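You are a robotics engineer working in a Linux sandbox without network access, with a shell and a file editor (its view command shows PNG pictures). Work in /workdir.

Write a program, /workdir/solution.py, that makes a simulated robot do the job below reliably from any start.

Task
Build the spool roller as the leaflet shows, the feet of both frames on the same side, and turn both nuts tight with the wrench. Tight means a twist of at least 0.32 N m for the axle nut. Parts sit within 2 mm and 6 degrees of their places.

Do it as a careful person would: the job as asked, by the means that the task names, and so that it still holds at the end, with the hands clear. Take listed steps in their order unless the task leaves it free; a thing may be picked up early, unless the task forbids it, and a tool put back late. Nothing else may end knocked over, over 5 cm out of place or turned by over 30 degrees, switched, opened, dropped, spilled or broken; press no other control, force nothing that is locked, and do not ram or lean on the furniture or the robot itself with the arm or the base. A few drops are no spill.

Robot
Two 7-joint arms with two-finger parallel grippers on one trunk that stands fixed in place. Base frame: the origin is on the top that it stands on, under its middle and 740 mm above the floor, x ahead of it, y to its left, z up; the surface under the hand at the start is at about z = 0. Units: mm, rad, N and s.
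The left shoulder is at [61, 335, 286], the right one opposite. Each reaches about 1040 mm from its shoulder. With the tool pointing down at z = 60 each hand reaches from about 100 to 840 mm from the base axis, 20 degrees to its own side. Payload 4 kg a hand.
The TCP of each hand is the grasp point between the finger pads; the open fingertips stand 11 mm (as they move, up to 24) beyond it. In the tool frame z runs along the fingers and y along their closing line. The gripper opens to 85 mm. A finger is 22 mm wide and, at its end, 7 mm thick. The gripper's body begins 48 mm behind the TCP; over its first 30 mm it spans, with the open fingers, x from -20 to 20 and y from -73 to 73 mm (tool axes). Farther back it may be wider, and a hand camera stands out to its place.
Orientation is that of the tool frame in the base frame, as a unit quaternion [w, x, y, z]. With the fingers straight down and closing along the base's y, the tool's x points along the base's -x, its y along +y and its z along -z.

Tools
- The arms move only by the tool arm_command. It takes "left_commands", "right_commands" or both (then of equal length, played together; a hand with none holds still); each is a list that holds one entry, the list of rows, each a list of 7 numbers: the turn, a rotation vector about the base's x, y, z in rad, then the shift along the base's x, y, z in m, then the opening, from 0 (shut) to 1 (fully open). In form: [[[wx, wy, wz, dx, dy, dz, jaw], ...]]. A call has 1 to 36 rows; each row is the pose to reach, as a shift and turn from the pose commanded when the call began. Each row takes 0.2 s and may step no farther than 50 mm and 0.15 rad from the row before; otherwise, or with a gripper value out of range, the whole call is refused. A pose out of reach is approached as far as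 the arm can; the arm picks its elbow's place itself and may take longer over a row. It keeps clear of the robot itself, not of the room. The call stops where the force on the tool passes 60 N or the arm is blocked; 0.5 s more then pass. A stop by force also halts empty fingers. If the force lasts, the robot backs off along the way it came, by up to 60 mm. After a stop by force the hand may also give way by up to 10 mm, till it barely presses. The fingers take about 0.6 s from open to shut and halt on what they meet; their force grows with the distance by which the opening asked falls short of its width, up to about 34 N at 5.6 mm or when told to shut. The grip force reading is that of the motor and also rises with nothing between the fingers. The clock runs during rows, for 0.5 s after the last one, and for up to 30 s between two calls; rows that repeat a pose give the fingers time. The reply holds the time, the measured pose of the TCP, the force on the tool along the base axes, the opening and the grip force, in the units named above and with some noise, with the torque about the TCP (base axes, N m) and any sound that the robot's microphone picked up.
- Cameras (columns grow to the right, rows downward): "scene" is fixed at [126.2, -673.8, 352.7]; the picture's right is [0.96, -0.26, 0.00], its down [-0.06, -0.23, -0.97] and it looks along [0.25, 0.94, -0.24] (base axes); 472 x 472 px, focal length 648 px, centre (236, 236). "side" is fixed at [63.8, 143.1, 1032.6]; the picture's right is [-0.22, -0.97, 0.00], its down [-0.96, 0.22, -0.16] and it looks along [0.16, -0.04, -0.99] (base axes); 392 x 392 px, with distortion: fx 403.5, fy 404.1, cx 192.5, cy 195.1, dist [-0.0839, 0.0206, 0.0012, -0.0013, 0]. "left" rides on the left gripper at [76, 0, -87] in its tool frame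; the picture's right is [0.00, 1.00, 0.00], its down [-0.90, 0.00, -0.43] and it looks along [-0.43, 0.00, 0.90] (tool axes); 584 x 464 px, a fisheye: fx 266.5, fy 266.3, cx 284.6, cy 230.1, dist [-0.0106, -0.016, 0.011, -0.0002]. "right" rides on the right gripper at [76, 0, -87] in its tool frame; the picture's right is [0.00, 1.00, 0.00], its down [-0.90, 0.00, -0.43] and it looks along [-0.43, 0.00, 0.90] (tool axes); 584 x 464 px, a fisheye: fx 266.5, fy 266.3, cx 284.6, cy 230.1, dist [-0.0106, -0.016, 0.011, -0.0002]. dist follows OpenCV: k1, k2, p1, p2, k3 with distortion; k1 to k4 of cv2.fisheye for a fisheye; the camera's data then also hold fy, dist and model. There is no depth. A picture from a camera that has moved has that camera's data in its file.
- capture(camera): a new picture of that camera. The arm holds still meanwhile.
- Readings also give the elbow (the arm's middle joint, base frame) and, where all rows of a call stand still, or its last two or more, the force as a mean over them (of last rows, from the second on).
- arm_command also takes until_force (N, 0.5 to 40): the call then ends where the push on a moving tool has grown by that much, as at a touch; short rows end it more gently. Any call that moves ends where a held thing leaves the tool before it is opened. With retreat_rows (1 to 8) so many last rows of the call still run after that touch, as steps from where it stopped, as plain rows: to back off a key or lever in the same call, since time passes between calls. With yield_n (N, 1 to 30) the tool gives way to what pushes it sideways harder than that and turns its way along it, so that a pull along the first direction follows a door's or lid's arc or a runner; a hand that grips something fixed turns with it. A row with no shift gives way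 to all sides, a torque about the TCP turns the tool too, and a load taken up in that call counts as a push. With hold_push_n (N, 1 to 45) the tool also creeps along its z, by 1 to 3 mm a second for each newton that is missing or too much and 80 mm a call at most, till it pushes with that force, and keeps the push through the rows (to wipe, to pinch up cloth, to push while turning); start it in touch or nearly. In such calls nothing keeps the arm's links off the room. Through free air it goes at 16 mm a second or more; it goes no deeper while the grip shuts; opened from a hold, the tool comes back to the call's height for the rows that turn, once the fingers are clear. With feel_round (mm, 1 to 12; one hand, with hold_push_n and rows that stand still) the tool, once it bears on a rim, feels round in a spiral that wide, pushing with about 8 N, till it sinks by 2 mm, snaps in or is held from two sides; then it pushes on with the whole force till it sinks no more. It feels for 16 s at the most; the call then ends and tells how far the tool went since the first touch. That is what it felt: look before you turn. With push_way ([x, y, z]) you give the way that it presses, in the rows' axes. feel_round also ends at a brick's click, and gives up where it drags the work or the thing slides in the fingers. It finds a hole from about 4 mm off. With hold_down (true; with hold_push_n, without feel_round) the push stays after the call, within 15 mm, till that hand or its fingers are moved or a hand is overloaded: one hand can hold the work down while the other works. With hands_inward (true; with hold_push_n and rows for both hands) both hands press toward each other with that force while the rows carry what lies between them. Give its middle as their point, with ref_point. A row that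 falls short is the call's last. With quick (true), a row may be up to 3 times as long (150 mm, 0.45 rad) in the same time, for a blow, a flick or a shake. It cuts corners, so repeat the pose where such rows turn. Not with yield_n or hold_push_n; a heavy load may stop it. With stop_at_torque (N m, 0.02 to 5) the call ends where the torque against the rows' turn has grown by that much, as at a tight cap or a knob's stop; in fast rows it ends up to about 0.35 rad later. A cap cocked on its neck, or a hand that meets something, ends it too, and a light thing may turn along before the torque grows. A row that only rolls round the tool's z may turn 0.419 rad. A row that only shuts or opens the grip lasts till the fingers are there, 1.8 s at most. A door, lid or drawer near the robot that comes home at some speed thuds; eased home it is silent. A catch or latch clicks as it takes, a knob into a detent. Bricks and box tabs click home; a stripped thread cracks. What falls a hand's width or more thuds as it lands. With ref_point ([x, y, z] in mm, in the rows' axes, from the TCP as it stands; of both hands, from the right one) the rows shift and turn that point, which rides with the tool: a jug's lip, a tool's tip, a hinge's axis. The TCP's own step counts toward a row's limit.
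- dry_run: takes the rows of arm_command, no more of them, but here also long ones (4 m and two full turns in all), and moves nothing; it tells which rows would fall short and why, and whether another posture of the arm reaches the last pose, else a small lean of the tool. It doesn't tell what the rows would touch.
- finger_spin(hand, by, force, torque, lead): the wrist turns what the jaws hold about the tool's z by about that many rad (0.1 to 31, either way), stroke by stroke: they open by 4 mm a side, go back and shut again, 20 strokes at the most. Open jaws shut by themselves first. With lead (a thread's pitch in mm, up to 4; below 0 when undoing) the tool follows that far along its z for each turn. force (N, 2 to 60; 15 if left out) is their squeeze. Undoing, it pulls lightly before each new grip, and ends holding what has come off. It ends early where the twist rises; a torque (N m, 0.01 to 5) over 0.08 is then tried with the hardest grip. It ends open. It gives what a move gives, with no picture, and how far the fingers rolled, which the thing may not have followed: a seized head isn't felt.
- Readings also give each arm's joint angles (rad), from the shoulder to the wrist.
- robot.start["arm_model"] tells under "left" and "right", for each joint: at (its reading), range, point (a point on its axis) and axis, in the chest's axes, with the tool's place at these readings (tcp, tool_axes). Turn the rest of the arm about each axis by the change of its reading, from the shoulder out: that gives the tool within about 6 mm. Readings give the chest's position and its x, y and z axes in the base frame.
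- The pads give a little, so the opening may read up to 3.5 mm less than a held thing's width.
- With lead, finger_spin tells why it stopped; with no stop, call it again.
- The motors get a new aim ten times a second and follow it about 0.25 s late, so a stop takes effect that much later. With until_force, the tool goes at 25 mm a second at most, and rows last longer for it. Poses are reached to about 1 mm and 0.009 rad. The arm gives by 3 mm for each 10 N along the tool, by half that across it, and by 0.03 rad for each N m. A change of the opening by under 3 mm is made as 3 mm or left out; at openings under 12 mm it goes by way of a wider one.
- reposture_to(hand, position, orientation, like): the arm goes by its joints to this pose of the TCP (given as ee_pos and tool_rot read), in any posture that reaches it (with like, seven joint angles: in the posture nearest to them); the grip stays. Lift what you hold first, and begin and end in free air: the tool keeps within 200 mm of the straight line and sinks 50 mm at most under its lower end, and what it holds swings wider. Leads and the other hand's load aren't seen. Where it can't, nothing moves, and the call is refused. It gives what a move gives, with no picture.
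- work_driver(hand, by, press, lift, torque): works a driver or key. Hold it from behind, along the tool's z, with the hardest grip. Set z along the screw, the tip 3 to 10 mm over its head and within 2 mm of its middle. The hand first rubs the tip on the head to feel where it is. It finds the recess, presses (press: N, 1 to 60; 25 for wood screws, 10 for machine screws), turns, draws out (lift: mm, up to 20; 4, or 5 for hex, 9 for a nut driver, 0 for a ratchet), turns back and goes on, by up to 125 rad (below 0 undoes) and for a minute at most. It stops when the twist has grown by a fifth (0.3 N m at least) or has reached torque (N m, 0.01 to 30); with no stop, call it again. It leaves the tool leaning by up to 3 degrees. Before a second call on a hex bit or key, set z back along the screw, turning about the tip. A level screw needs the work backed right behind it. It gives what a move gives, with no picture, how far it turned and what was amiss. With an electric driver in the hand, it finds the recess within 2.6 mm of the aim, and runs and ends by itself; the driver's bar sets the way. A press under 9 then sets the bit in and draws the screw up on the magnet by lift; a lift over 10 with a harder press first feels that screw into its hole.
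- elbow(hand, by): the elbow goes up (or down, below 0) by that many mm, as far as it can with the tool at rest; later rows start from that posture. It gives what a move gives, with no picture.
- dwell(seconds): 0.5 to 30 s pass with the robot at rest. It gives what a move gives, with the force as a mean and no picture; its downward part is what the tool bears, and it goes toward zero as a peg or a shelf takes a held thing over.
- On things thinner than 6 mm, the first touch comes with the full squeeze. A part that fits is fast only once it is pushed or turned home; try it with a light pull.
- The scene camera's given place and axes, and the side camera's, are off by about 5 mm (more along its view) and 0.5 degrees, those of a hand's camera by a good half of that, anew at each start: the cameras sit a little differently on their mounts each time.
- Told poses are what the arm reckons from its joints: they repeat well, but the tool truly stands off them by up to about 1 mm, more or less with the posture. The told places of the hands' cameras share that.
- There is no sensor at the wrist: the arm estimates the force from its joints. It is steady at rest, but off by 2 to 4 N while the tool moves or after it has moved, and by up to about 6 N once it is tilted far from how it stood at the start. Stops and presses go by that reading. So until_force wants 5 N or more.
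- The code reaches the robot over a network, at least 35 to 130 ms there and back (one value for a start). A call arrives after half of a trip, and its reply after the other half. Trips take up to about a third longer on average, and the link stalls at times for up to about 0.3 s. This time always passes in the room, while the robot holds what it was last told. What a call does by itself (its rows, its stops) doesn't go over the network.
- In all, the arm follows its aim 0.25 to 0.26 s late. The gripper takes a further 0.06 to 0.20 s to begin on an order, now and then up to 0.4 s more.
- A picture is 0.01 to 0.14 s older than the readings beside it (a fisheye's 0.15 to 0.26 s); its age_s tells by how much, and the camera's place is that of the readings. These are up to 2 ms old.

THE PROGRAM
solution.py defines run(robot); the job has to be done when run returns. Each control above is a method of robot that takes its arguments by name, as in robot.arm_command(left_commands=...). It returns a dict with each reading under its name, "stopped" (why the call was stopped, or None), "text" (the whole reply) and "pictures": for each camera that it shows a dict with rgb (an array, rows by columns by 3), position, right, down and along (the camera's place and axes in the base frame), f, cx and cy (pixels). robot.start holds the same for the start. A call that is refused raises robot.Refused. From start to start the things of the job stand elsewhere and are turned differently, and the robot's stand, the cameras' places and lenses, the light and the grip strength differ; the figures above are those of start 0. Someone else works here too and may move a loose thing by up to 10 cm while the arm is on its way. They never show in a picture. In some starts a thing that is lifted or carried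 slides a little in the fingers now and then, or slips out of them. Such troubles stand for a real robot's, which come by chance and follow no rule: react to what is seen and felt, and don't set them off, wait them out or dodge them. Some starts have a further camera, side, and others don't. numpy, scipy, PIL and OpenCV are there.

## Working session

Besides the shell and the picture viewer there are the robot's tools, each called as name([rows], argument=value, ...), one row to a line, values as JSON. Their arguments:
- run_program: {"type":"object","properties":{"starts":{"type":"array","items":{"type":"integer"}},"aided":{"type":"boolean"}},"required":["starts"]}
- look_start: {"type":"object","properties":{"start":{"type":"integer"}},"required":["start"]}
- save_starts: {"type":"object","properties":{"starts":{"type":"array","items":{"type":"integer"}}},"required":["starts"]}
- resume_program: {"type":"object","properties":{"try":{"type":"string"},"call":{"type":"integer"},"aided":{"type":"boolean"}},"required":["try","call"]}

Start 0 reads:
t: 0.0
left_ee_pos: [405.5, 477.9, 341.4]
left_tool_rot: [-0.001, -0.001, 1.0, 0.0]
left_wrist_force: [0.0, 0.0, 0.0]
left_wrist_torque: [0.0, 0.0, 0.0]
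left_gripper_width: 85.3
left_finger_force: 0.0
left_joint angles: [0.115, 0.168, 0.632, 1.592, -0.099, 1.417, -2.616]
left_elbow: [134.1, 328.0, 699.9]
right_ee_pos: [376.2, -0.7, 272.0]
right_tool_rot: [0.0, 0.0, 1.0, 0.0]
right_wrist_force: [0.0, 0.0, 0.0]
right_wrist_torque: [0.0, 0.0, 0.0]
right_gripper_width: 85.3
right_finger_force: 0.0
right_joint angles: [0.798, 0.382, -0.009, 1.494, 0.003, 1.264, 2.335]
right_elbow: [173.1, -222.0, 676.1]
chest position: [-0.0, 0.1, 285.7]
chest axes: [[1.0, -0.0002, 0.0], [0.0002, 1.0, 0.0], [0.0, 0.0, 1.0]]
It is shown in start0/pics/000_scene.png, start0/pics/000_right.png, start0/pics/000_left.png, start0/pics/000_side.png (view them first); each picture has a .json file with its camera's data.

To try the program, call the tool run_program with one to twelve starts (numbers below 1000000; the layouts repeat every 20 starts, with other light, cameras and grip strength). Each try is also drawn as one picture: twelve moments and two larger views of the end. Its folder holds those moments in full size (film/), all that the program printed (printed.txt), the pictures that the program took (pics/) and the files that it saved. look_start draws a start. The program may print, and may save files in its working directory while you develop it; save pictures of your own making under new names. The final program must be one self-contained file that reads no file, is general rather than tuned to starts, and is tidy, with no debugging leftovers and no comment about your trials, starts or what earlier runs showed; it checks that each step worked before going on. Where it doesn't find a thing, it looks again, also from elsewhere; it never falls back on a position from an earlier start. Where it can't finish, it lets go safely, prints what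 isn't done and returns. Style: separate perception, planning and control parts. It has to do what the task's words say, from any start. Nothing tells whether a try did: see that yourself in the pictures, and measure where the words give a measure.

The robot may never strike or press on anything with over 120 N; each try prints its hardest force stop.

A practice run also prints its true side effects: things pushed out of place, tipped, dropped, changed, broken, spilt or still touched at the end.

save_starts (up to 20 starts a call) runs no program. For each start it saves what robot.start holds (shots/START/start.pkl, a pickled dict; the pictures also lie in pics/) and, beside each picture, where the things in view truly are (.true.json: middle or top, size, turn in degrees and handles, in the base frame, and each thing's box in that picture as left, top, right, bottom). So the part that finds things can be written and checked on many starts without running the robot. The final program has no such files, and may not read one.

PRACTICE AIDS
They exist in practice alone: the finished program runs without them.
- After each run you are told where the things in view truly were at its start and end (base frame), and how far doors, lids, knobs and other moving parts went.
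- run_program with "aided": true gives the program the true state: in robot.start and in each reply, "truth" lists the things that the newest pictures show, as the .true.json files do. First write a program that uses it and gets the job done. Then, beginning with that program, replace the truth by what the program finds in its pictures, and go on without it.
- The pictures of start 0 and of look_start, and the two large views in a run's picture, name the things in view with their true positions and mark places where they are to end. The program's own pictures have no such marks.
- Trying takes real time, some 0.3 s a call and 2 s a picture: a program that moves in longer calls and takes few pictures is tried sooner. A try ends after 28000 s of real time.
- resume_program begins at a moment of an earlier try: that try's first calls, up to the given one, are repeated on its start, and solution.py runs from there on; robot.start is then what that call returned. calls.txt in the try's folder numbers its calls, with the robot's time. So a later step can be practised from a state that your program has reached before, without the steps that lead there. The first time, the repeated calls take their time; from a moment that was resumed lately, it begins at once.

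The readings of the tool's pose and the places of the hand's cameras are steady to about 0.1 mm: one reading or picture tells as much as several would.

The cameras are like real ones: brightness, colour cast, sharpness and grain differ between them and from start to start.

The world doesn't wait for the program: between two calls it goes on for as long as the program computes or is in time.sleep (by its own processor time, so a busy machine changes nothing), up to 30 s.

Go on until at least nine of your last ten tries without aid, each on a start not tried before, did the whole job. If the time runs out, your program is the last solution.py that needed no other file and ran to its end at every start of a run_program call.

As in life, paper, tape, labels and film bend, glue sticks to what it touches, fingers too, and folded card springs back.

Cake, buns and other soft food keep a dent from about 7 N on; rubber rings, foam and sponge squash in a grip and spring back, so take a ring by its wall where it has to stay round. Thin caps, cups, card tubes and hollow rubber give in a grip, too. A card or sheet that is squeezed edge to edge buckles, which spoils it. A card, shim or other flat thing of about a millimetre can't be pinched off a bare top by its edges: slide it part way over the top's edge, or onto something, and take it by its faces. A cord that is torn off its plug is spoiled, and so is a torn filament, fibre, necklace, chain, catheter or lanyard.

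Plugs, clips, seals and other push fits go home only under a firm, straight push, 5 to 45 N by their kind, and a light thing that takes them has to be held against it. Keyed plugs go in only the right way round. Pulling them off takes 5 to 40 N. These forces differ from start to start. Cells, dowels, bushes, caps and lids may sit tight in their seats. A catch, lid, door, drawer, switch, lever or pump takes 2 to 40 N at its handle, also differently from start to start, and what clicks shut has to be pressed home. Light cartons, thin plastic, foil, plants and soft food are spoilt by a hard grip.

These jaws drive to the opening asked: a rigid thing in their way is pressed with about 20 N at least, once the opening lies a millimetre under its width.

```bash
cd /workdir; ls -laR . | head -50; cat start0/pics/*.json; nproc; free -g; python3 -c "import cv2, numpy, scipy; print(cv2.__version__, numpy.__version__, scipy.__version__)"
```

```text
.:
total 16
drwxr-xr-x  4 agent agent 4096 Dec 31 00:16 .
drwxr-xr-x 22 root  root  4096 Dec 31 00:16 ..
drwxr-xr-x  2 agent agent 4096 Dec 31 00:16 pics
drwxr-xr-x  3 agent agent 4096 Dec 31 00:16 start0

./pics:
total 8
drwxr-xr-x 2 agent agent 4096 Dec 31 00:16 .
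drwxr-xr-x 4 agent agent 4096 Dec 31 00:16 ..

./start0:
total 12
drwxr-xr-x 3 agent agent 4096 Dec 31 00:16 .
drwxr-xr-x 4 agent agent 4096 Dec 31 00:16 ..
drwxr-xr-x 2 agent agent 4096 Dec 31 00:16 pics

./start0/pics:
total 1412
drwxr-xr-x 2 agent agent   4096 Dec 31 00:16 .
drwxr-xr-x 3 agent agent   4096 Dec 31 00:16 ..
-rw-r--r-- 1 agent agent    269 Jan  1  1970 000_left.json
-rw-r--r-- 1 agent agent 428113 Jan  1  1970 000_left.png
-rw-r--r-- 1 agent agent    262 Jan  1  1970 000_right.json
-rw-r--r-- 1 agent agent 386310 Jan  1  1970 000_right.png
-rw-r--r-- 1 agent agent    195 Jan  1  1970 000_scene.json
-rw-r--r-- 1 agent agent 348880 Jan  1  1970 000_scene.png
-rw-r--r-- 1 agent agent    275 Jan  1  1970 000_side.json
-rw-r--r-- 1 agent agent 248072 Jan  1  1970 000_side.png
{"position": [329.7, 478.6, 427.3], "right": [-0.0029, 1.0, -0.0004], "down": [0.9039, 0.0028, 0.4278], "along": [0.4278, 0.0008, -0.9039], "f": 266.5, "cx": 284.6, "cy": 230.1, "fy": 266.3, "dist": [-0.0106, -0.016, 0.011, -0.0002], "model": "fisheye", "age_s": 0.199}{"position": [299.9, 0.4, 358.3], "right": [-0.0012, 1.0, 0.0], "down": [0.9033, 0.001, 0.4291], "along": [0.4291, 0.0005, -0.9033], "f": 266.5, "cx": 284.6, "cy": 230.1, "fy": 266.3, "dist": [-0.0106, -0.016, 0.011, -0.0002], "model": "fisheye", "age_s": 0.167}{"position": [126.2, -673.8, 352.7], "right": [0.965, -0.2624, 0.0], "down": [-0.0624, -0.2293, -0.9713], "along": [0.2549, 0.9373, -0.2377], "f": 648.4, "cx": 236.0, "cy": 236.0, "age_s": 0.042}{"position": [63.8, 143.1, 1032.6], "right": [-0.2235, -0.9747, 0.0], "down": [-0.9614, 0.2204, -0.1645], "along": [0.1604, -0.0368, -0.9864], "f": 403.5, "cx": 192.5, "cy": 195.1, "fy": 404.1, "dist": [-0.0839, 0.0206, 0.0012, -0.0013, 0], "model": "radial", "age_s": 0.041}2
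               total        used        free      shared  buff/cache   available
Mem:               3           0           3           0           0           3
Swap:              0           0           0
4.12.0 2.3.5 1.16.1
```

View /workdir/start0/pics/000_scene.png

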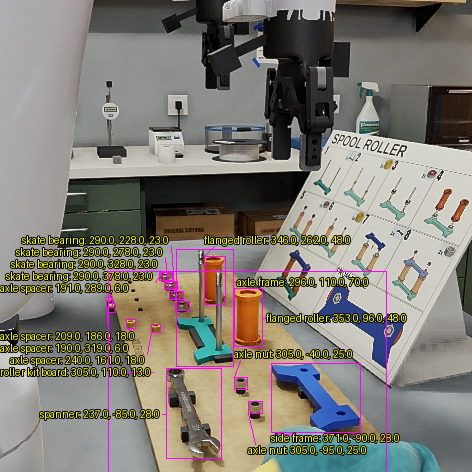

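View /workdir/start0/pics/000_right.png

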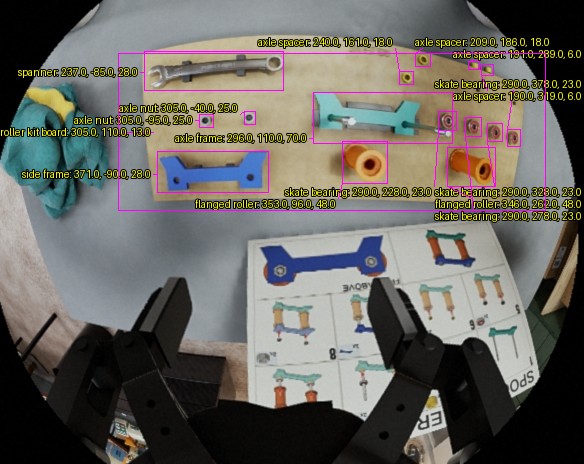

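View /workdir/start0/pics/000_left.png

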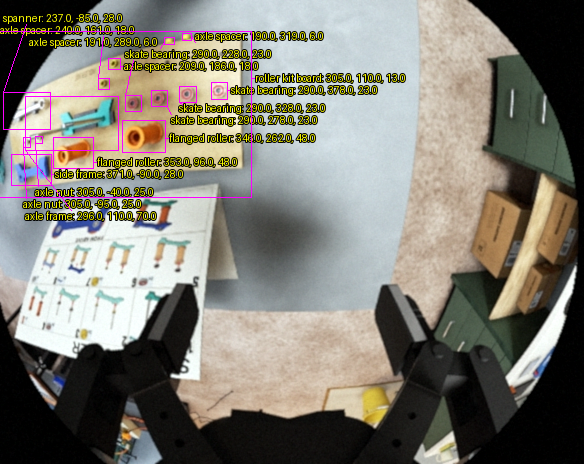

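View /workdir/start0/pics/000_side.png

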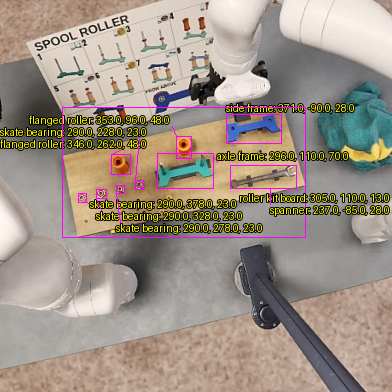

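save_starts(starts=[0,1,2,3,4,5,6,7,8,9,10,11,12,13,14,15,16,17,18,19])

```text
shots/0: start.pkl, pics/000_scene.true.json, pics/000_right.true.json, pics/000_left.true.json, pics/000_side.true.json
shots/1: start.pkl, pics/000_scene.true.json, pics/000_right.true.json, pics/000_left.true.json, pics/000_side.true.json
shots/2: start.pkl, pics/000_scene.true.json, pics/000_right.true.json, pics/000_left.true.json, pics/000_side.true.json
shots/3: start.pkl, pics/000_scene.true.json, pics/000_right.true.json, pics/000_left.true.json, pics/000_side.true.json
shots/4: start.pkl, pics/000_scene.true.json, pics/000_right.true.json, pics/000_left.true.json, pics/000_side.true.json
shots/5: start.pkl, pics/000_scene.true.json, pics/000_right.true.json, pics/000_left.true.json, pics/000_side.true.json
shots/6: start.pkl, pics/000_scene.true.json, pics/000_right.true.json, pics/000_left.true.json, pics/000_side.true.json
shots/7: start.pkl, pics/000_scene.true.json, pics/000_right.true.json, pics/000_left.true.json, pics/000_side.true.json
shots/8: start.pkl, pics/000_scene.true.json, pics/000_right.true.json, pics/000_left.true.json, pics/000_side.true.json
shots/9: start.pkl, pics/000_scene.true.json, pics/000_right.true.json, pics/000_left.true.json, pics/000_side.true.json
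shots/10: start.pkl, pics/000_scene.true.json, pics/000_right.true.json, pics/000_left.true.json, pics/000_side.true.json
shots/11: start.pkl, pics/000_scene.true.json, pics/000_right.true.json, pics/000_left.true.json, pics/000_side.true.json
shots/12: start.pkl, pics/000_scene.true.json, pics/000_right.true.json, pics/000_left.true.json, pics/000_side.true.json
shots/13: start.pkl, pics/000_scene.true.json, pics/000_right.true.json, pics/000_left.true.json, pics/000_side.true.json
shots/14: start.pkl, pics/000_scene.true.json, pics/000_right.true.json, pics/000_left.true.json, pics/000_side.true.json
shots/15: start.pkl, pics/000_scene.true.json, pics/000_right.true.json, pics/000_left.true.json, pics/000_side.true.json
shots/16: start.pkl, pics/000_scene.true.json, pics/000_right.true.json, pics/000_left.true.json, pics/000_side.true.json
shots/17: start.pkl, pics/000_scene.true.json, pics/000_right.true.json, pics/000_left.true.json, pics/000_side.true.json
shots/18: start.pkl, pics/000_scene.true.json, pics/000_right.true.json, pics/000_left.true.json, pics/000_side.true.json
shots/19: start.pkl, pics/000_scene.true.json, pics/000_right.true.json, pics/000_left.true.json, pics/000_side.true.json
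```

```bash
cd /workdir; ls shots shots/0 shots/0/pics; cat shots/0/pics/*right*.true.json | python3 -m json.tool | head -400
```

```text
shots:
0
1
10
11
12
13
14
15
16
17
18
19
2
3
4
5
6
7
8
9

shots/0:
pics
start.pkl

shots/0/pics:
000_left.json
000_left.png
000_left.true.json
000_right.json
000_right.png
000_right.true.json
000_scene.json
000_scene.png
000_scene.true.json
000_side.json
000_side.png
000_side.true.json
{
    "time_s": 0.0,
    "things": [
        {
            "name": "axle spacer",
            "centre": [
                191.0,
                289.0,
                6.0
            ],
            "size": [
                13.0,
                13.0,
                8.0
            ],
            "yaw": 90.0,
            "tilt": 90,
            "foot_top_z": [
                -3.0,
                16.0
            ],
            "box": [
                468,
                61,
                479,
                69
            ]
        },
        {
            "name": "axle spacer",
            "centre": [
                209.0,
                186.0,
                18.0
            ],
            "size": [
                13.0,
                13.0,
                8.0
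            ],
            "yaw": 121.0,
            "tilt": 0,
            "foot_top_z": [
                14.0,
                22.0
            ],
            "box": [
                415,
                53,
                430,
                66
            ]
        },
        {
            "name": "skate bearing",
            "centre": [
                290.0,
                378.0,
                23.0
            ],
            "size": [
                22.0,
                22.0,
                7.0
            ],
            "yaw": -90.0,
            "tilt": 0,
            "foot_top_z": [
                19.0,
                26.0
            ],
            "box": [
                507,
                129,
                520,
                146
            ]
        },
        {
            "name": "skate bearing",
            "centre": [
                290.0,
                328.0,
                23.0
            ],
            "size": [
                22.0,
                22.0,
                7.0
            ],
            "yaw": -90.0,
            "tilt": 0,
            "foot_top_z": [
                19.0,
                26.0
            ],
            "box": [
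                487,
                123,
                502,
                141
            ]
        },
        {
            "name": "flanged roller",
            "centre": [
                346.0,
                262.0,
                48.0
            ],
            "size": [
                36.0,
                36.0,
                68.0
            ],
            "yaw": -43.0,
            "tilt": 0,
            "foot_top_z": [
                14.0,
                82.0
            ],
            "box": [
                447,
                147,
                495,
                186
            ]
        },
        {
            "name": "axle spacer",
            "centre": [
                190.0,
                319.0,
                6.0
            ],
            "size": [
                13.0,
                13.0,
                8.0
            ],
            "yaw": 89.0,
            "tilt": 90,
            "foot_top_z": [
                -2.0,
                14.0
            ],
            "box": [
                481,
                64,
                493,
                75
            ]
        },
        {
            "name": "axle spacer",
            "centre": [
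                240.0,
                161.0,
                18.0
            ],
            "size": [
                13.0,
                13.0,
                8.0
            ],
            "yaw": 140.0,
            "tilt": 0,
            "foot_top_z": [
                14.0,
                22.0
            ],
            "box": [
                399,
                71,
                413,
                84
            ]
        },
        {
            "name": "skate bearing",
            "centre": [
                290.0,
                278.0,
                23.0
            ],
            "size": [
                22.0,
                22.0,
                7.0
            ],
            "yaw": -90.0,
            "tilt": 0,
            "foot_top_z": [
                19.0,
                26.0
            ],
            "box": [
                465,
                117,
                481,
                136
            ]
        },
        {
            "name": "skate bearing",
            "centre": [
                290.0,
                228.0,
                23.0
            ],
            "size": [
                22.0,
                22.0,
                7.0
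            ],
            "yaw": -90.0,
            "tilt": 0,
            "foot_top_z": [
                19.0,
                26.0
            ],
            "box": [
                438,
                111,
                456,
                130
            ]
        },
        {
            "name": "flanged roller",
            "centre": [
                353.0,
                96.0,
                48.0
            ],
            "size": [
                36.0,
                36.0,
                68.0
            ],
            "yaw": -175.0,
            "tilt": 0,
            "foot_top_z": [
                14.0,
                82.0
            ],
            "box": [
                342,
                141,
                387,
                183
            ]
        },
        {
            "name": "side frame",
            "centre": [
                371.0,
                -90.0,
                28.0
            ],
            "size": [
                144.0,
                46.0,
                8.0
            ],
            "yaw": -90.0,
            "tilt": 0,
            "foot_top_z": [
                24.0,
                32.0
            ],
            "box": [
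                157,
                151,
                268,
                192
            ]
        },
        {
            "name": "axle nut",
            "centre": [
                305.0,
                -40.0,
                25.0
            ],
            "size": [
                13.0,
                15.0,
                6.0
            ],
            "yaw": -90.0,
            "tilt": 0,
            "foot_top_z": [
                22.0,
                28.0
            ],
            "box": [
                244,
                111,
                255,
                124
            ]
        },
        {
            "name": "axle nut",
            "centre": [
                305.0,
                -95.0,
                25.0
            ],
            "size": [
                13.0,
                15.0,
                6.0
            ],
            "yaw": -90.0,
            "tilt": 0,
            "foot_top_z": [
                22.0,
                28.0
            ],
            "box": [
                199,
                114,
                213,
                127
            ]
        },
        {
            "name": "axle frame",
            "centre": [
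                296.0,
                110.0,
                70.0
            ],
            "size": [
                144.0,
                46.0,
                112.0
            ],
            "yaw": -90.0,
            "tilt": 0,
            "foot_top_z": [
                14.0,
                126.0
            ],
            "box": [
                313,
                92,
                452,
                143
            ]
        },
        {
            "name": "roller kit board",
            "centre": [
                305.0,
                110.0,
                13.0
            ],
            "size": [
                600.0,
                220.0,
                26.0
            ],
            "yaw": -90.0,
            "tilt": 0,
            "foot_top_z": [
                0.0,
                26.0
            ],
            "box": [
                118,
                53,
                545,
                210
            ]
        },
        {
            "name": "spanner",
            "centre": [
                237.0,
                -85.0,
                28.0
            ],
            "size": [
                174.0,
                30.0,
                9.0
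            ],
            "yaw": -90.0,
            "tilt": 2,
            "foot_top_z": [
                23.0,
                33.0
            ],
            "handles": [
                [
                    236.0,
                    -86.0,
```

```bash
cd /workdir; cat > summ.py <<'E'
import json,glob,pickle,sys
for s in range(20):
    th={}
    for f in glob.glob(f'shots/{s}/pics/*.true.json'):
        d=json.load(open(f))
        for t in d['things']:
            th[(t['name'],tuple(t['centre']))]=t
    st=pickle.load(open(f'shots/{s}/start.pkl','rb'))
    print('==',s, list(st['pictures'].keys()), st['left_ee_pos'], st['right_ee_pos'], st['chest position'] if 'chest position' in st else '')
    for k in sorted(th):
        t=th[k]
        print('   ',t['name'],t['centre'],t['size'],t['yaw'],t['tilt'],t['foot_top_z'],{a:b for a,b in t.items() if a not in('name','centre','size','yaw','tilt','foot_top_z','box')} or '')
E
python3 summ.py | head -130; python3 -c "
import pickle
st=pickle.load(open('shots/0/start.pkl','rb'))
for k,v in st.items():
    if k!='pictures': print(k,v)
print({k:(v if k!='rgb' else v.shape) for k,v in st['pictures']['right'].items()})
"; python3 -c "
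import json
d=json.load(open('/workdir/shots/0/pics/000_right.true.json'));print({k:v for k,v in d.items() if k!='things'})"
```

```text
== 0 ['scene', 'right', 'left', 'side'] [405.5, 477.9, 341.4] [376.2, -0.7, 272.0] [-0.0, 0.1, 285.7]
    axle frame [296.0, 110.0, 70.0] [144.0, 46.0, 112.0] -90.0 0 [14.0, 126.0] 
    axle nut [305.0, -95.0, 25.0] [13.0, 15.0, 6.0] -90.0 0 [22.0, 28.0] 
    axle nut [305.0, -40.0, 25.0] [13.0, 15.0, 6.0] -90.0 0 [22.0, 28.0] 
    axle spacer [190.0, 319.0, 6.0] [13.0, 13.0, 8.0] 89.0 90 [-2.0, 14.0] 
    axle spacer [191.0, 289.0, 6.0] [13.0, 13.0, 8.0] 90.0 90 [-3.0, 16.0] 
    axle spacer [209.0, 186.0, 18.0] [13.0, 13.0, 8.0] 121.0 0 [14.0, 22.0] 
    axle spacer [240.0, 161.0, 18.0] [13.0, 13.0, 8.0] 140.0 0 [14.0, 22.0] 
    flanged roller [346.0, 262.0, 48.0] [36.0, 36.0, 68.0] -43.0 0 [14.0, 82.0] 
    flanged roller [353.0, 96.0, 48.0] [36.0, 36.0, 68.0] -175.0 0 [14.0, 82.0] 
    roller kit board [305.0, 110.0, 13.0] [600.0, 220.0, 26.0] -90.0 0 [0.0, 26.0] 
    side frame [371.0, -90.0, 28.0] [144.0, 46.0, 8.0] -90.0 0 [24.0, 32.0] 
    skate bearing [290.0, 228.0, 23.0] [22.0, 22.0, 7.0] -90.0 0 [19.0, 26.0] 
    skate bearing [290.0, 278.0, 23.0] [22.0, 22.0, 7.0] -90.0 0 [19.0, 26.0] 
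    skate bearing [290.0, 328.0, 23.0] [22.0, 22.0, 7.0] -90.0 0 [19.0, 26.0] 
    skate bearing [290.0, 378.0, 23.0] [22.0, 22.0, 7.0] -90.0 0 [19.0, 26.0] 
    spanner [237.0, -85.0, 28.0] [174.0, 30.0, 9.0] -90.0 2 [23.0, 33.0] {'handles': [[236.0, -86.0, 28.0]]}
== 1 ['scene', 'right', 'left', 'side'] [353.1, 128.3, 370.0] [432.9, -156.7, 329.0] [-0.1, 0.1, 285.8]
    axle frame [246.0, 10.0, 70.0] [144.0, 46.0, 112.0] -90.0 0 [14.0, 126.0] 
    axle nut [255.0, -195.0, 25.0] [13.0, 15.0, 6.0] -90.0 0 [22.0, 28.0] 
    axle nut [255.0, -140.0, 25.0] [13.0, 15.0, 6.0] -90.0 0 [22.0, 28.0] 
    axle spacer [139.0, 53.0, 6.0] [13.0, 13.0, 8.0] 89.0 90 [-3.0, 16.0] 
    axle spacer [174.0, -11.0, 18.0] [13.0, 13.0, 8.0] -19.0 0 [14.0, 22.0] 
    axle spacer [192.0, -42.0, 18.0] [13.0, 13.0, 8.0] 154.0 0 [14.0, 22.0] 
    axle spacer [238.0, 359.0, 4.0] [13.0, 13.0, 8.0] -46.0 0 [0.0, 8.0] 
    flanged roller [298.0, 284.0, 48.0] [36.0, 36.0, 68.0] -46.0 0 [14.0, 82.0] 
    flanged roller [337.0, -64.0, 48.0] [36.0, 36.0, 68.0] -14.0 0 [14.0, 82.0] 
    roller leaflet [504.0, -71.0, 133.0] [420.0, 193.0, 265.0] -92.0 0 [0.0, 265.0] 
    side frame [321.0, -190.0, 28.0] [144.0, 46.0, 8.0] -90.0 0 [24.0, 32.0] 
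    skate bearing [240.0, 128.0, 23.0] [22.0, 22.0, 7.0] -90.0 0 [19.0, 26.0] 
    skate bearing [240.0, 178.0, 23.0] [22.0, 22.0, 7.0] -90.0 0 [19.0, 26.0] 
    skate bearing [240.0, 228.0, 23.0] [22.0, 22.0, 7.0] -90.0 0 [19.0, 26.0] 
    skate bearing [240.0, 278.0, 23.0] [22.0, 22.0, 7.0] -90.0 0 [19.0, 26.0] 
    spanner [187.0, -185.0, 28.0] [174.0, 30.0, 9.0] -90.0 2 [23.0, 33.0] {'handles': [[186.0, -186.0, 28.0]]}
== 2 ['scene', 'right', 'left', 'side'] [431.6, 158.8, 276.5] [423.1, -178.8, 358.8] [0.1, -0.1, 285.7]
    axle frame [296.0, -90.0, 70.0] [144.0, 46.0, 112.0] -90.0 0 [14.0, 126.0] 
    axle nut [305.0, -295.0, 25.0] [13.0, 15.0, 6.0] -90.0 0 [22.0, 28.0] 
    axle nut [305.0, -240.0, 25.0] [13.0, 15.0, 6.0] -90.0 0 [22.0, 28.0] 
    axle spacer [188.0, -18.0, 4.0] [13.0, 13.0, 8.0] 135.0 0 [0.0, 8.0] 
    axle spacer [237.0, -15.0, 18.0] [13.0, 13.0, 8.0] 179.0 0 [14.0, 22.0] 
    axle spacer [250.0, -167.0, 18.0] [13.0, 13.0, 8.0] 110.0 0 [14.0, 22.0] 
    axle spacer [356.0, 215.0, 6.0] [13.0, 13.0, 8.0] 0.0 90 [-3.0, 16.0] 
    flanged roller [383.0, -106.0, 48.0] [36.0, 36.0, 68.0] 142.0 0 [14.0, 82.0] 
    flanged roller [392.0, 89.0, 48.0] [36.0, 36.0, 68.0] -61.0 0 [14.0, 82.0] 
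    roller kit board [305.0, -90.0, 13.0] [600.0, 220.0, 26.0] -90.0 0 [0.0, 26.0] 
    roller leaflet [549.0, -185.0, 133.0] [420.0, 193.0, 265.0] -95.0 0 [0.0, 265.0] 
    side frame [371.0, -290.0, 28.0] [144.0, 46.0, 8.0] -90.0 0 [24.0, 32.0] 
    skate bearing [290.0, 28.0, 23.0] [22.0, 22.0, 7.0] -90.0 0 [19.0, 26.0] 
    skate bearing [290.0, 78.0, 23.0] [22.0, 22.0, 7.0] -90.0 0 [19.0, 26.0] 
    skate bearing [290.0, 128.0, 23.0] [22.0, 22.0, 7.0] -90.0 0 [19.0, 26.0] 
    skate bearing [290.0, 178.0, 23.0] [22.0, 22.0, 7.0] -90.0 0 [19.0, 26.0] 
== 3 ['scene', 'right', 'left', 'side'] [385.9, 438.9, 360.6] [376.2, 1.0, 322.0] [-0.1, 0.1, 285.9]
    axle frame [246.0, 60.0, 70.0] [144.0, 46.0, 112.0] -90.0 0 [14.0, 126.0] 
    axle nut [255.0, -145.0, 25.0] [13.0, 15.0, 6.0] -90.0 0 [22.0, 28.0] 
    axle nut [255.0, -90.0, 25.0] [13.0, 15.0, 6.0] -90.0 0 [22.0, 28.0] 
    axle spacer [151.0, 57.0, 18.0] [13.0, 13.0, 8.0] 41.0 0 [14.0, 22.0] 
    axle spacer [152.0, -54.0, 18.0] [13.0, 13.0, 8.0] -70.0 0 [14.0, 22.0] 
    axle spacer [158.0, 142.0, 18.0] [13.0, 13.0, 8.0] -43.0 0 [14.0, 22.0] 
    flanged roller [352.0, 95.0, 48.0] [36.0, 36.0, 68.0] 59.0 0 [14.0, 82.0] 
    flanged roller [401.0, 183.0, 17.0] [36.0, 36.0, 68.0] 91.0 90 [-5.0, 39.0] 
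    roller kit board [255.0, 60.0, 13.0] [600.0, 220.0, 26.0] -90.0 0 [0.0, 26.0] 
    roller leaflet [539.0, 123.0, 133.0] [420.0, 193.0, 265.0] -88.0 0 [0.0, 265.0] 
    side frame [321.0, -140.0, 28.0] [144.0, 46.0, 8.0] -90.0 0 [24.0, 32.0] 
    skate bearing [240.0, 178.0, 23.0] [22.0, 22.0, 7.0] -90.0 0 [19.0, 26.0] 
    skate bearing [240.0, 228.0, 23.0] [22.0, 22.0, 7.0] -90.0 0 [19.0, 26.0] 
    skate bearing [240.0, 278.0, 23.0] [22.0, 22.0, 7.0] -90.0 0 [19.0, 26.0] 
    skate bearing [240.0, 328.0, 23.0] [22.0, 22.0, 7.0] -90.0 0 [19.0, 26.0] 
    spanner [187.0, -135.0, 28.0] [174.0, 30.0, 9.0] -90.0 2 [23.0, 33.0] {'handles': [[186.0, -136.0, 28.0]]}
== 4 ['scene', 'right', 'left', 'side'] [434.2, 151.3, 342.9] [437.2, -144.0, 262.6] [0.0, -0.1, 285.9]
    axle frame [296.0, -90.0, 70.0] [144.0, 46.0, 112.0] -90.0 0 [14.0, 126.0] 
    axle nut [305.0, -295.0, 25.0] [13.0, 15.0, 6.0] -90.0 0 [22.0, 28.0] 
    axle nut [305.0, -240.0, 25.0] [13.0, 15.0, 6.0] -90.0 0 [22.0, 28.0] 
    axle spacer [186.0, 189.0, 4.0] [13.0, 13.0, 8.0] -127.0 0 [0.0, 8.0] 
    axle spacer [187.0, 108.0, 4.0] [13.0, 13.0, 8.0] -19.0 0 [0.0, 8.0] 
    axle spacer [252.0, 0.0, 18.0] [13.0, 13.0, 8.0] 68.0 0 [14.0, 22.0] 
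    axle spacer [358.0, 217.0, 4.0] [13.0, 13.0, 8.0] -31.0 0 [0.0, 8.0] 
    flanged roller [371.0, -144.0, 48.0] [36.0, 36.0, 68.0] 125.0 0 [14.0, 82.0] 
    flanged roller [379.0, 101.0, 48.0] [36.0, 36.0, 68.0] -126.0 0 [14.0, 82.0] 
    roller kit board [305.0, -90.0, 13.0] [600.0, 220.0, 26.0] -90.0 0 [0.0, 26.0] 
    roller leaflet [563.0, -211.0, 133.0] [420.0, 193.0, 265.0] -98.0 0 [0.0, 265.0] 
    side frame [371.0, -290.0, 28.0] [144.0, 46.0, 8.0] -90.0 0 [24.0, 32.0] 
    skate bearing [290.0, 28.0, 23.0] [22.0, 22.0, 7.0] -90.0 0 [19.0, 26.0] 
    skate bearing [290.0, 78.0, 23.0] [22.0, 22.0, 7.0] -90.0 0 [19.0, 26.0] 
    skate bearing [290.0, 128.0, 23.0] [22.0, 22.0, 7.0] -90.0 0 [19.0, 26.0] 
    skate bearing [290.0, 178.0, 23.0] [22.0, 22.0, 7.0] -90.0 0 [19.0, 26.0] 
== 5 ['scene', 'right', 'left', 'side'] [388.2, 247.0, 319.8] [367.8, -78.8, 364.4] [0.1, -0.2, 285.8]
    axle frame [296.0, 10.0, 70.0] [144.0, 46.0, 112.0] -90.0 0 [14.0, 126.0] 
    axle nut [305.0, -195.0, 25.0] [13.0, 15.0, 6.0] -90.0 0 [22.0, 28.0] 
    axle nut [305.0, -140.0, 25.0] [13.0, 15.0, 6.0] -90.0 0 [22.0, 28.0] 
    axle spacer [175.0, -98.0, 4.0] [13.0, 13.0, 8.0] -114.0 180 [0.0, 8.0] 
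    axle spacer [231.0, -78.0, 18.0] [13.0, 13.0, 8.0] -167.0 0 [14.0, 22.0] 
    axle spacer [241.0, -28.0, 18.0] [13.0, 13.0, 8.0] -2.0 0 [14.0, 22.0] 
    axle spacer [255.0, 257.0, 18.0] [13.0, 13.0, 8.0] -79.0 0 [14.0, 22.0] 
    flanged roller [402.0, -64.0, 48.0] [36.0, 36.0, 68.0] -175.0 0 [14.0, 82.0] 
    flanged roller [449.0, 118.0, 17.0] [36.0, 36.0, 68.0] -91.0 90 [-5.0, 39.0] 
    roller kit board [305.0, 10.0, 13.0] [600.0, 220.0, 26.0] -90.0 0 [0.0, 26.0] 
    roller leaflet [583.0, 25.0, 133.0] [420.0, 193.0, 265.0] -91.0 0 [0.0, 265.0] 
    side frame [371.0, -190.0, 28.0] [144.0, 46.0, 8.0] -90.0 0 [24.0, 32.0] 
    skate bearing [290.0, 128.0, 23.0] [22.0, 22.0, 7.0] -90.0 0 [19.0, 26.0] 
    skate bearing [290.0, 178.0, 23.0] [22.0, 22.0, 7.0] -90.0 0 [19.0, 26.0] 
    skate bearing [290.0, 228.0, 23.0] [22.0, 22.0, 7.0] -90.0 0 [19.0, 26.0] 
    skate bearing [290.0, 278.0, 23.0] [22.0, 22.0, 7.0] -90.0 0 [19.0, 26.0] 
== 6 ['scene', 'right', 'left', 'side'] [459.7, -17.1, 372.6] [495.9, -541.2, 275.4] [-0.1, -0.1, 285.9]
    axle frame [246.0, -90.0, 70.0] [144.0, 46.0, 112.0] -90.0 0 [14.0, 126.0] 
    axle nut [255.0, -295.0, 25.0] [13.0, 15.0, 6.0] -90.0 0 [22.0, 28.0] 
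    axle nut [255.0, -240.0, 25.0] [13.0, 15.0, 6.0] -90.0 0 [22.0, 28.0] 
    axle spacer [150.0, -168.0, 18.0] [13.0, 13.0, 8.0] -178.0 0 [14.0, 22.0] 
    axle spacer [172.0, -98.0, 18.0] [13.0, 13.0, 8.0] 147.0 0 [14.0, 22.0] 
    axle spacer [183.0, -51.0, 18.0] [13.0, 13.0, 8.0] 23.0 0 [14.0, 22.0] 
    axle spacer [200.0, -14.0, 18.0] [13.0, 13.0, 8.0] -23.0 0 [14.0, 22.0] 
    flanged roller [306.0, -163.0, 48.0] [36.0, 36.0, 68.0] 17.0 0 [14.0, 82.0] 
    flanged roller [388.0, 175.0, 34.0] [36.0, 36.0, 68.0] 28.0 0 [0.0, 68.0] 
    roller leaflet [536.0, -69.0, 133.0] [420.0, 193.0, 265.0] -88.0 0 [0.0, 265.0] 
    side frame [321.0, -290.0, 28.0] [144.0, 46.0, 8.0] -90.0 0 [24.0, 32.0] 
    skate bearing [240.0, 28.0, 23.0] [22.0, 22.0, 7.0] -90.0 0 [19.0, 26.0] 
    skate bearing [240.0, 78.0, 23.0] [22.0, 22.0, 7.0] -90.0 0 [19.0, 26.0] 
    skate bearing [240.0, 128.0, 23.0] [22.0, 22.0, 7.0] -90.0 0 [19.0, 26.0] 
    skate bearing [240.0, 178.0, 23.0] [22.0, 22.0, 7.0] -90.0 0 [19.0, 26.0] 
stopped None
text t: 0.0
left_ee_pos: [405.5, 477.9, 341.4]
left_tool_rot: [-0.001, -0.001, 1.0, 0.0]
left_wrist_force: [0.0, 0.0, 0.0]
left_wrist_torque: [0.0, 0.0, 0.0]
left_gripper_width: 85.3
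left_finger_force: 0.0
left_joint angles: [0.115, 0.168, 0.632, 1.592, -0.099, 1.417, -2.616]
left_elbow: [134.1, 328.0, 699.9]
right_ee_pos: [376.2, -0.7, 272.0]
right_tool_rot: [0.0, 0.0, 1.0, 0.0]
right_wrist_force: [0.0, 0.0, 0.0]
right_wrist_torque: [0.0, 0.0, 0.0]
right_gripper_width: 85.3
right_finger_force: 0.0
right_joint angles: [0.798, 0.382, -0.009, 1.494, 0.003, 1.264, 2.335]
right_elbow: [173.1, -222.0, 676.1]
chest position: [-0.0, 0.1, 285.7]
chest axes: [[1.0, -0.0002, 0.0], [0.0002, 1.0, 0.0], [0.0, 0.0, 1.0]]
t 0.0
left_ee_pos [405.5, 477.9, 341.4]
left_tool_rot [-0.001, -0.001, 1.0, 0.0]
left_wrist_force [0.0, 0.0, 0.0]
left_wrist_torque [0.0, 0.0, 0.0]
left_gripper_width 85.3
left_finger_force 0.0
left_joint angles [0.115, 0.168, 0.632, 1.592, -0.099, 1.417, -2.616]
left_elbow [134.1, 328.0, 699.9]
right_ee_pos [376.2, -0.7, 272.0]
right_tool_rot [0.0, 0.0, 1.0, 0.0]
right_wrist_force [0.0, 0.0, 0.0]
right_wrist_torque [0.0, 0.0, 0.0]
right_gripper_width 85.3
right_finger_force 0.0
right_joint angles [0.798, 0.382, -0.009, 1.494, 0.003, 1.264, 2.335]
right_elbow [173.1, -222.0, 676.1]
chest position [-0.0, 0.1, 285.7]
chest axes [[1.0, -0.0002, 0.0], [0.0002, 1.0, 0.0], [0.0, 0.0, 1.0]]
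arm_model {'left': {'at': [0.11432, 0.16738, 0.63146, 1.59104, -0.09948, 1.41773, -2.61695], 'range': [[-3.05433, 3.05433], [-2.19911, 2.19911], [-3.05433, 3.05433], [0.03491, 2.53073], [-3.05433, 3.05433], [-2.04204, 2.04204], [-3.05433, 3.05433]], 'point': [[60.0, 330.0, -128.3], [60.6, 335.3, 0.0], [96.2, 337.7, 207.5], [134.1, 328.1, 414.3], [315.3, 426.0, 381.5], [405.9, 478.4, 365.1], [405.7, 478.1, 197.6]], 'axis': [[0.0, 0.0, -1.0], [0.1141, 0.9935, 0.0], [0.1656, -0.019, 0.986], [-0.4862, 0.8683, 0.0984], [0.8545, 0.496, -0.1544], [-0.502, 0.8649, 0.0003], [-0.0019, -0.0007, -1.0]], 'slides': [False, False, False, False, False, False, False], 'tcp': [405.4, 478.0, 55.6], 'tool_axes': [[-1.0, -0.0012, 0.0019], [-0.0012, 1.0, -0.0007], [-0.0019, -0.0007, -1.0]]}, 'right': {'at': [0.79744, 0.38223, -0.00803, 1.49487, 0.00279, 1.26449, 2.33577], 'range': [[-3.05433, 3.05433], [-2.19911, 2.19911], [-3.05433, 3.05433], [0.03491, 2.53073], [-3.05433, 3.05433], [-2.04204, 2.04204], [-3.05433, 3.05433]], 'point': [[60.0, -330.0, -128.3], [63.8, -333.8, 0.0], [123.2, -282.1, 195.2], [173.5, -221.5, 390.4], [306.5, -73.7, 327.6], [376.3, -0.7, 295.7], [376.2, -0.6, 128.2]], 'axis': [[0.0, 0.0, 1.0], [-0.7155, 0.6986, 0.0], [-0.2606, -0.2669, -0.9278], [-0.7206, 0.6933, 0.003], [-0.6604, -0.6877, 0.3015], [-0.7212, 0.6927, 0.0004], [0.0002, -0.0003, 1.0]], 'slides': [False, False, False, False, False, False, False], 'tcp': [376.2, -0.5, -13.8], 'tool_axes': [[-1.0, 0.0003, 0.0002], [0.0003, 1.0, 0.0003], [-0.0002, 0.0003, -1.0]]}}
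{'position': array([299.9,   0.4, 358.3]), 'right': array([-0.0012,  1.    ,  0.    ]), 'down': array([0.9033, 0.001 , 0.4291]), 'along': array([ 4.291e-01,  5.000e-04, -9.033e-01]), 'f': 266.5, 'cx': 284.6, 'cy': 230.1, 'fy': 266.3, 'dist': array([-0.0106, -0.016 ,  0.011 , -0.0002]), 'model': 'fisheye', 'age_s': 0.167, 'rgb': (464, 584, 3)}
{'time_s': 0.0}Traceback (most recent call last):
  File "/workdir/summ.py", line 12, in <module>
    print('   ',t['name'],t['centre'],t['size'],t['yaw'],t['tilt'],t['foot_top_z'],{a:b for a,b in t.items() if a not in('name','centre','size','yaw','tilt','foot_top_z','box')} or '')
                                      ~^^^^^^^^
KeyError: 'size'
```

```bash
cd /workdir; python3 -c "
import cv2,numpy as np
for c in ['scene','right','left']:
  for g in range(2):
    ims=[cv2.resize(cv2.imread(f'shots/{s}/pics/000_{c}.png'),(480,400 if c!='scene' else 480)) for s in range(g*10,g*10+10)]
    for i,im in enumerate(ims): cv2.putText(im,str(g*10+i),(5,25),0,0.8,(0,0,255),2)
    ims+= [ims[0]*0]*2
    cv2.imwrite(f'/tmp/m_{c}{g}.png',np.vstack([np.hstack(ims[i*4:i*4+4]) for i in range(3)]))
im=cv2.imread('shots/0/pics/000_scene.png');cv2.imwrite('/tmp/a.png',cv2.resize(im[120:,100:],None,fx=4,fy=4,interpolation=cv2.INTER_CUBIC))
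"
```

```text
(no output)
```

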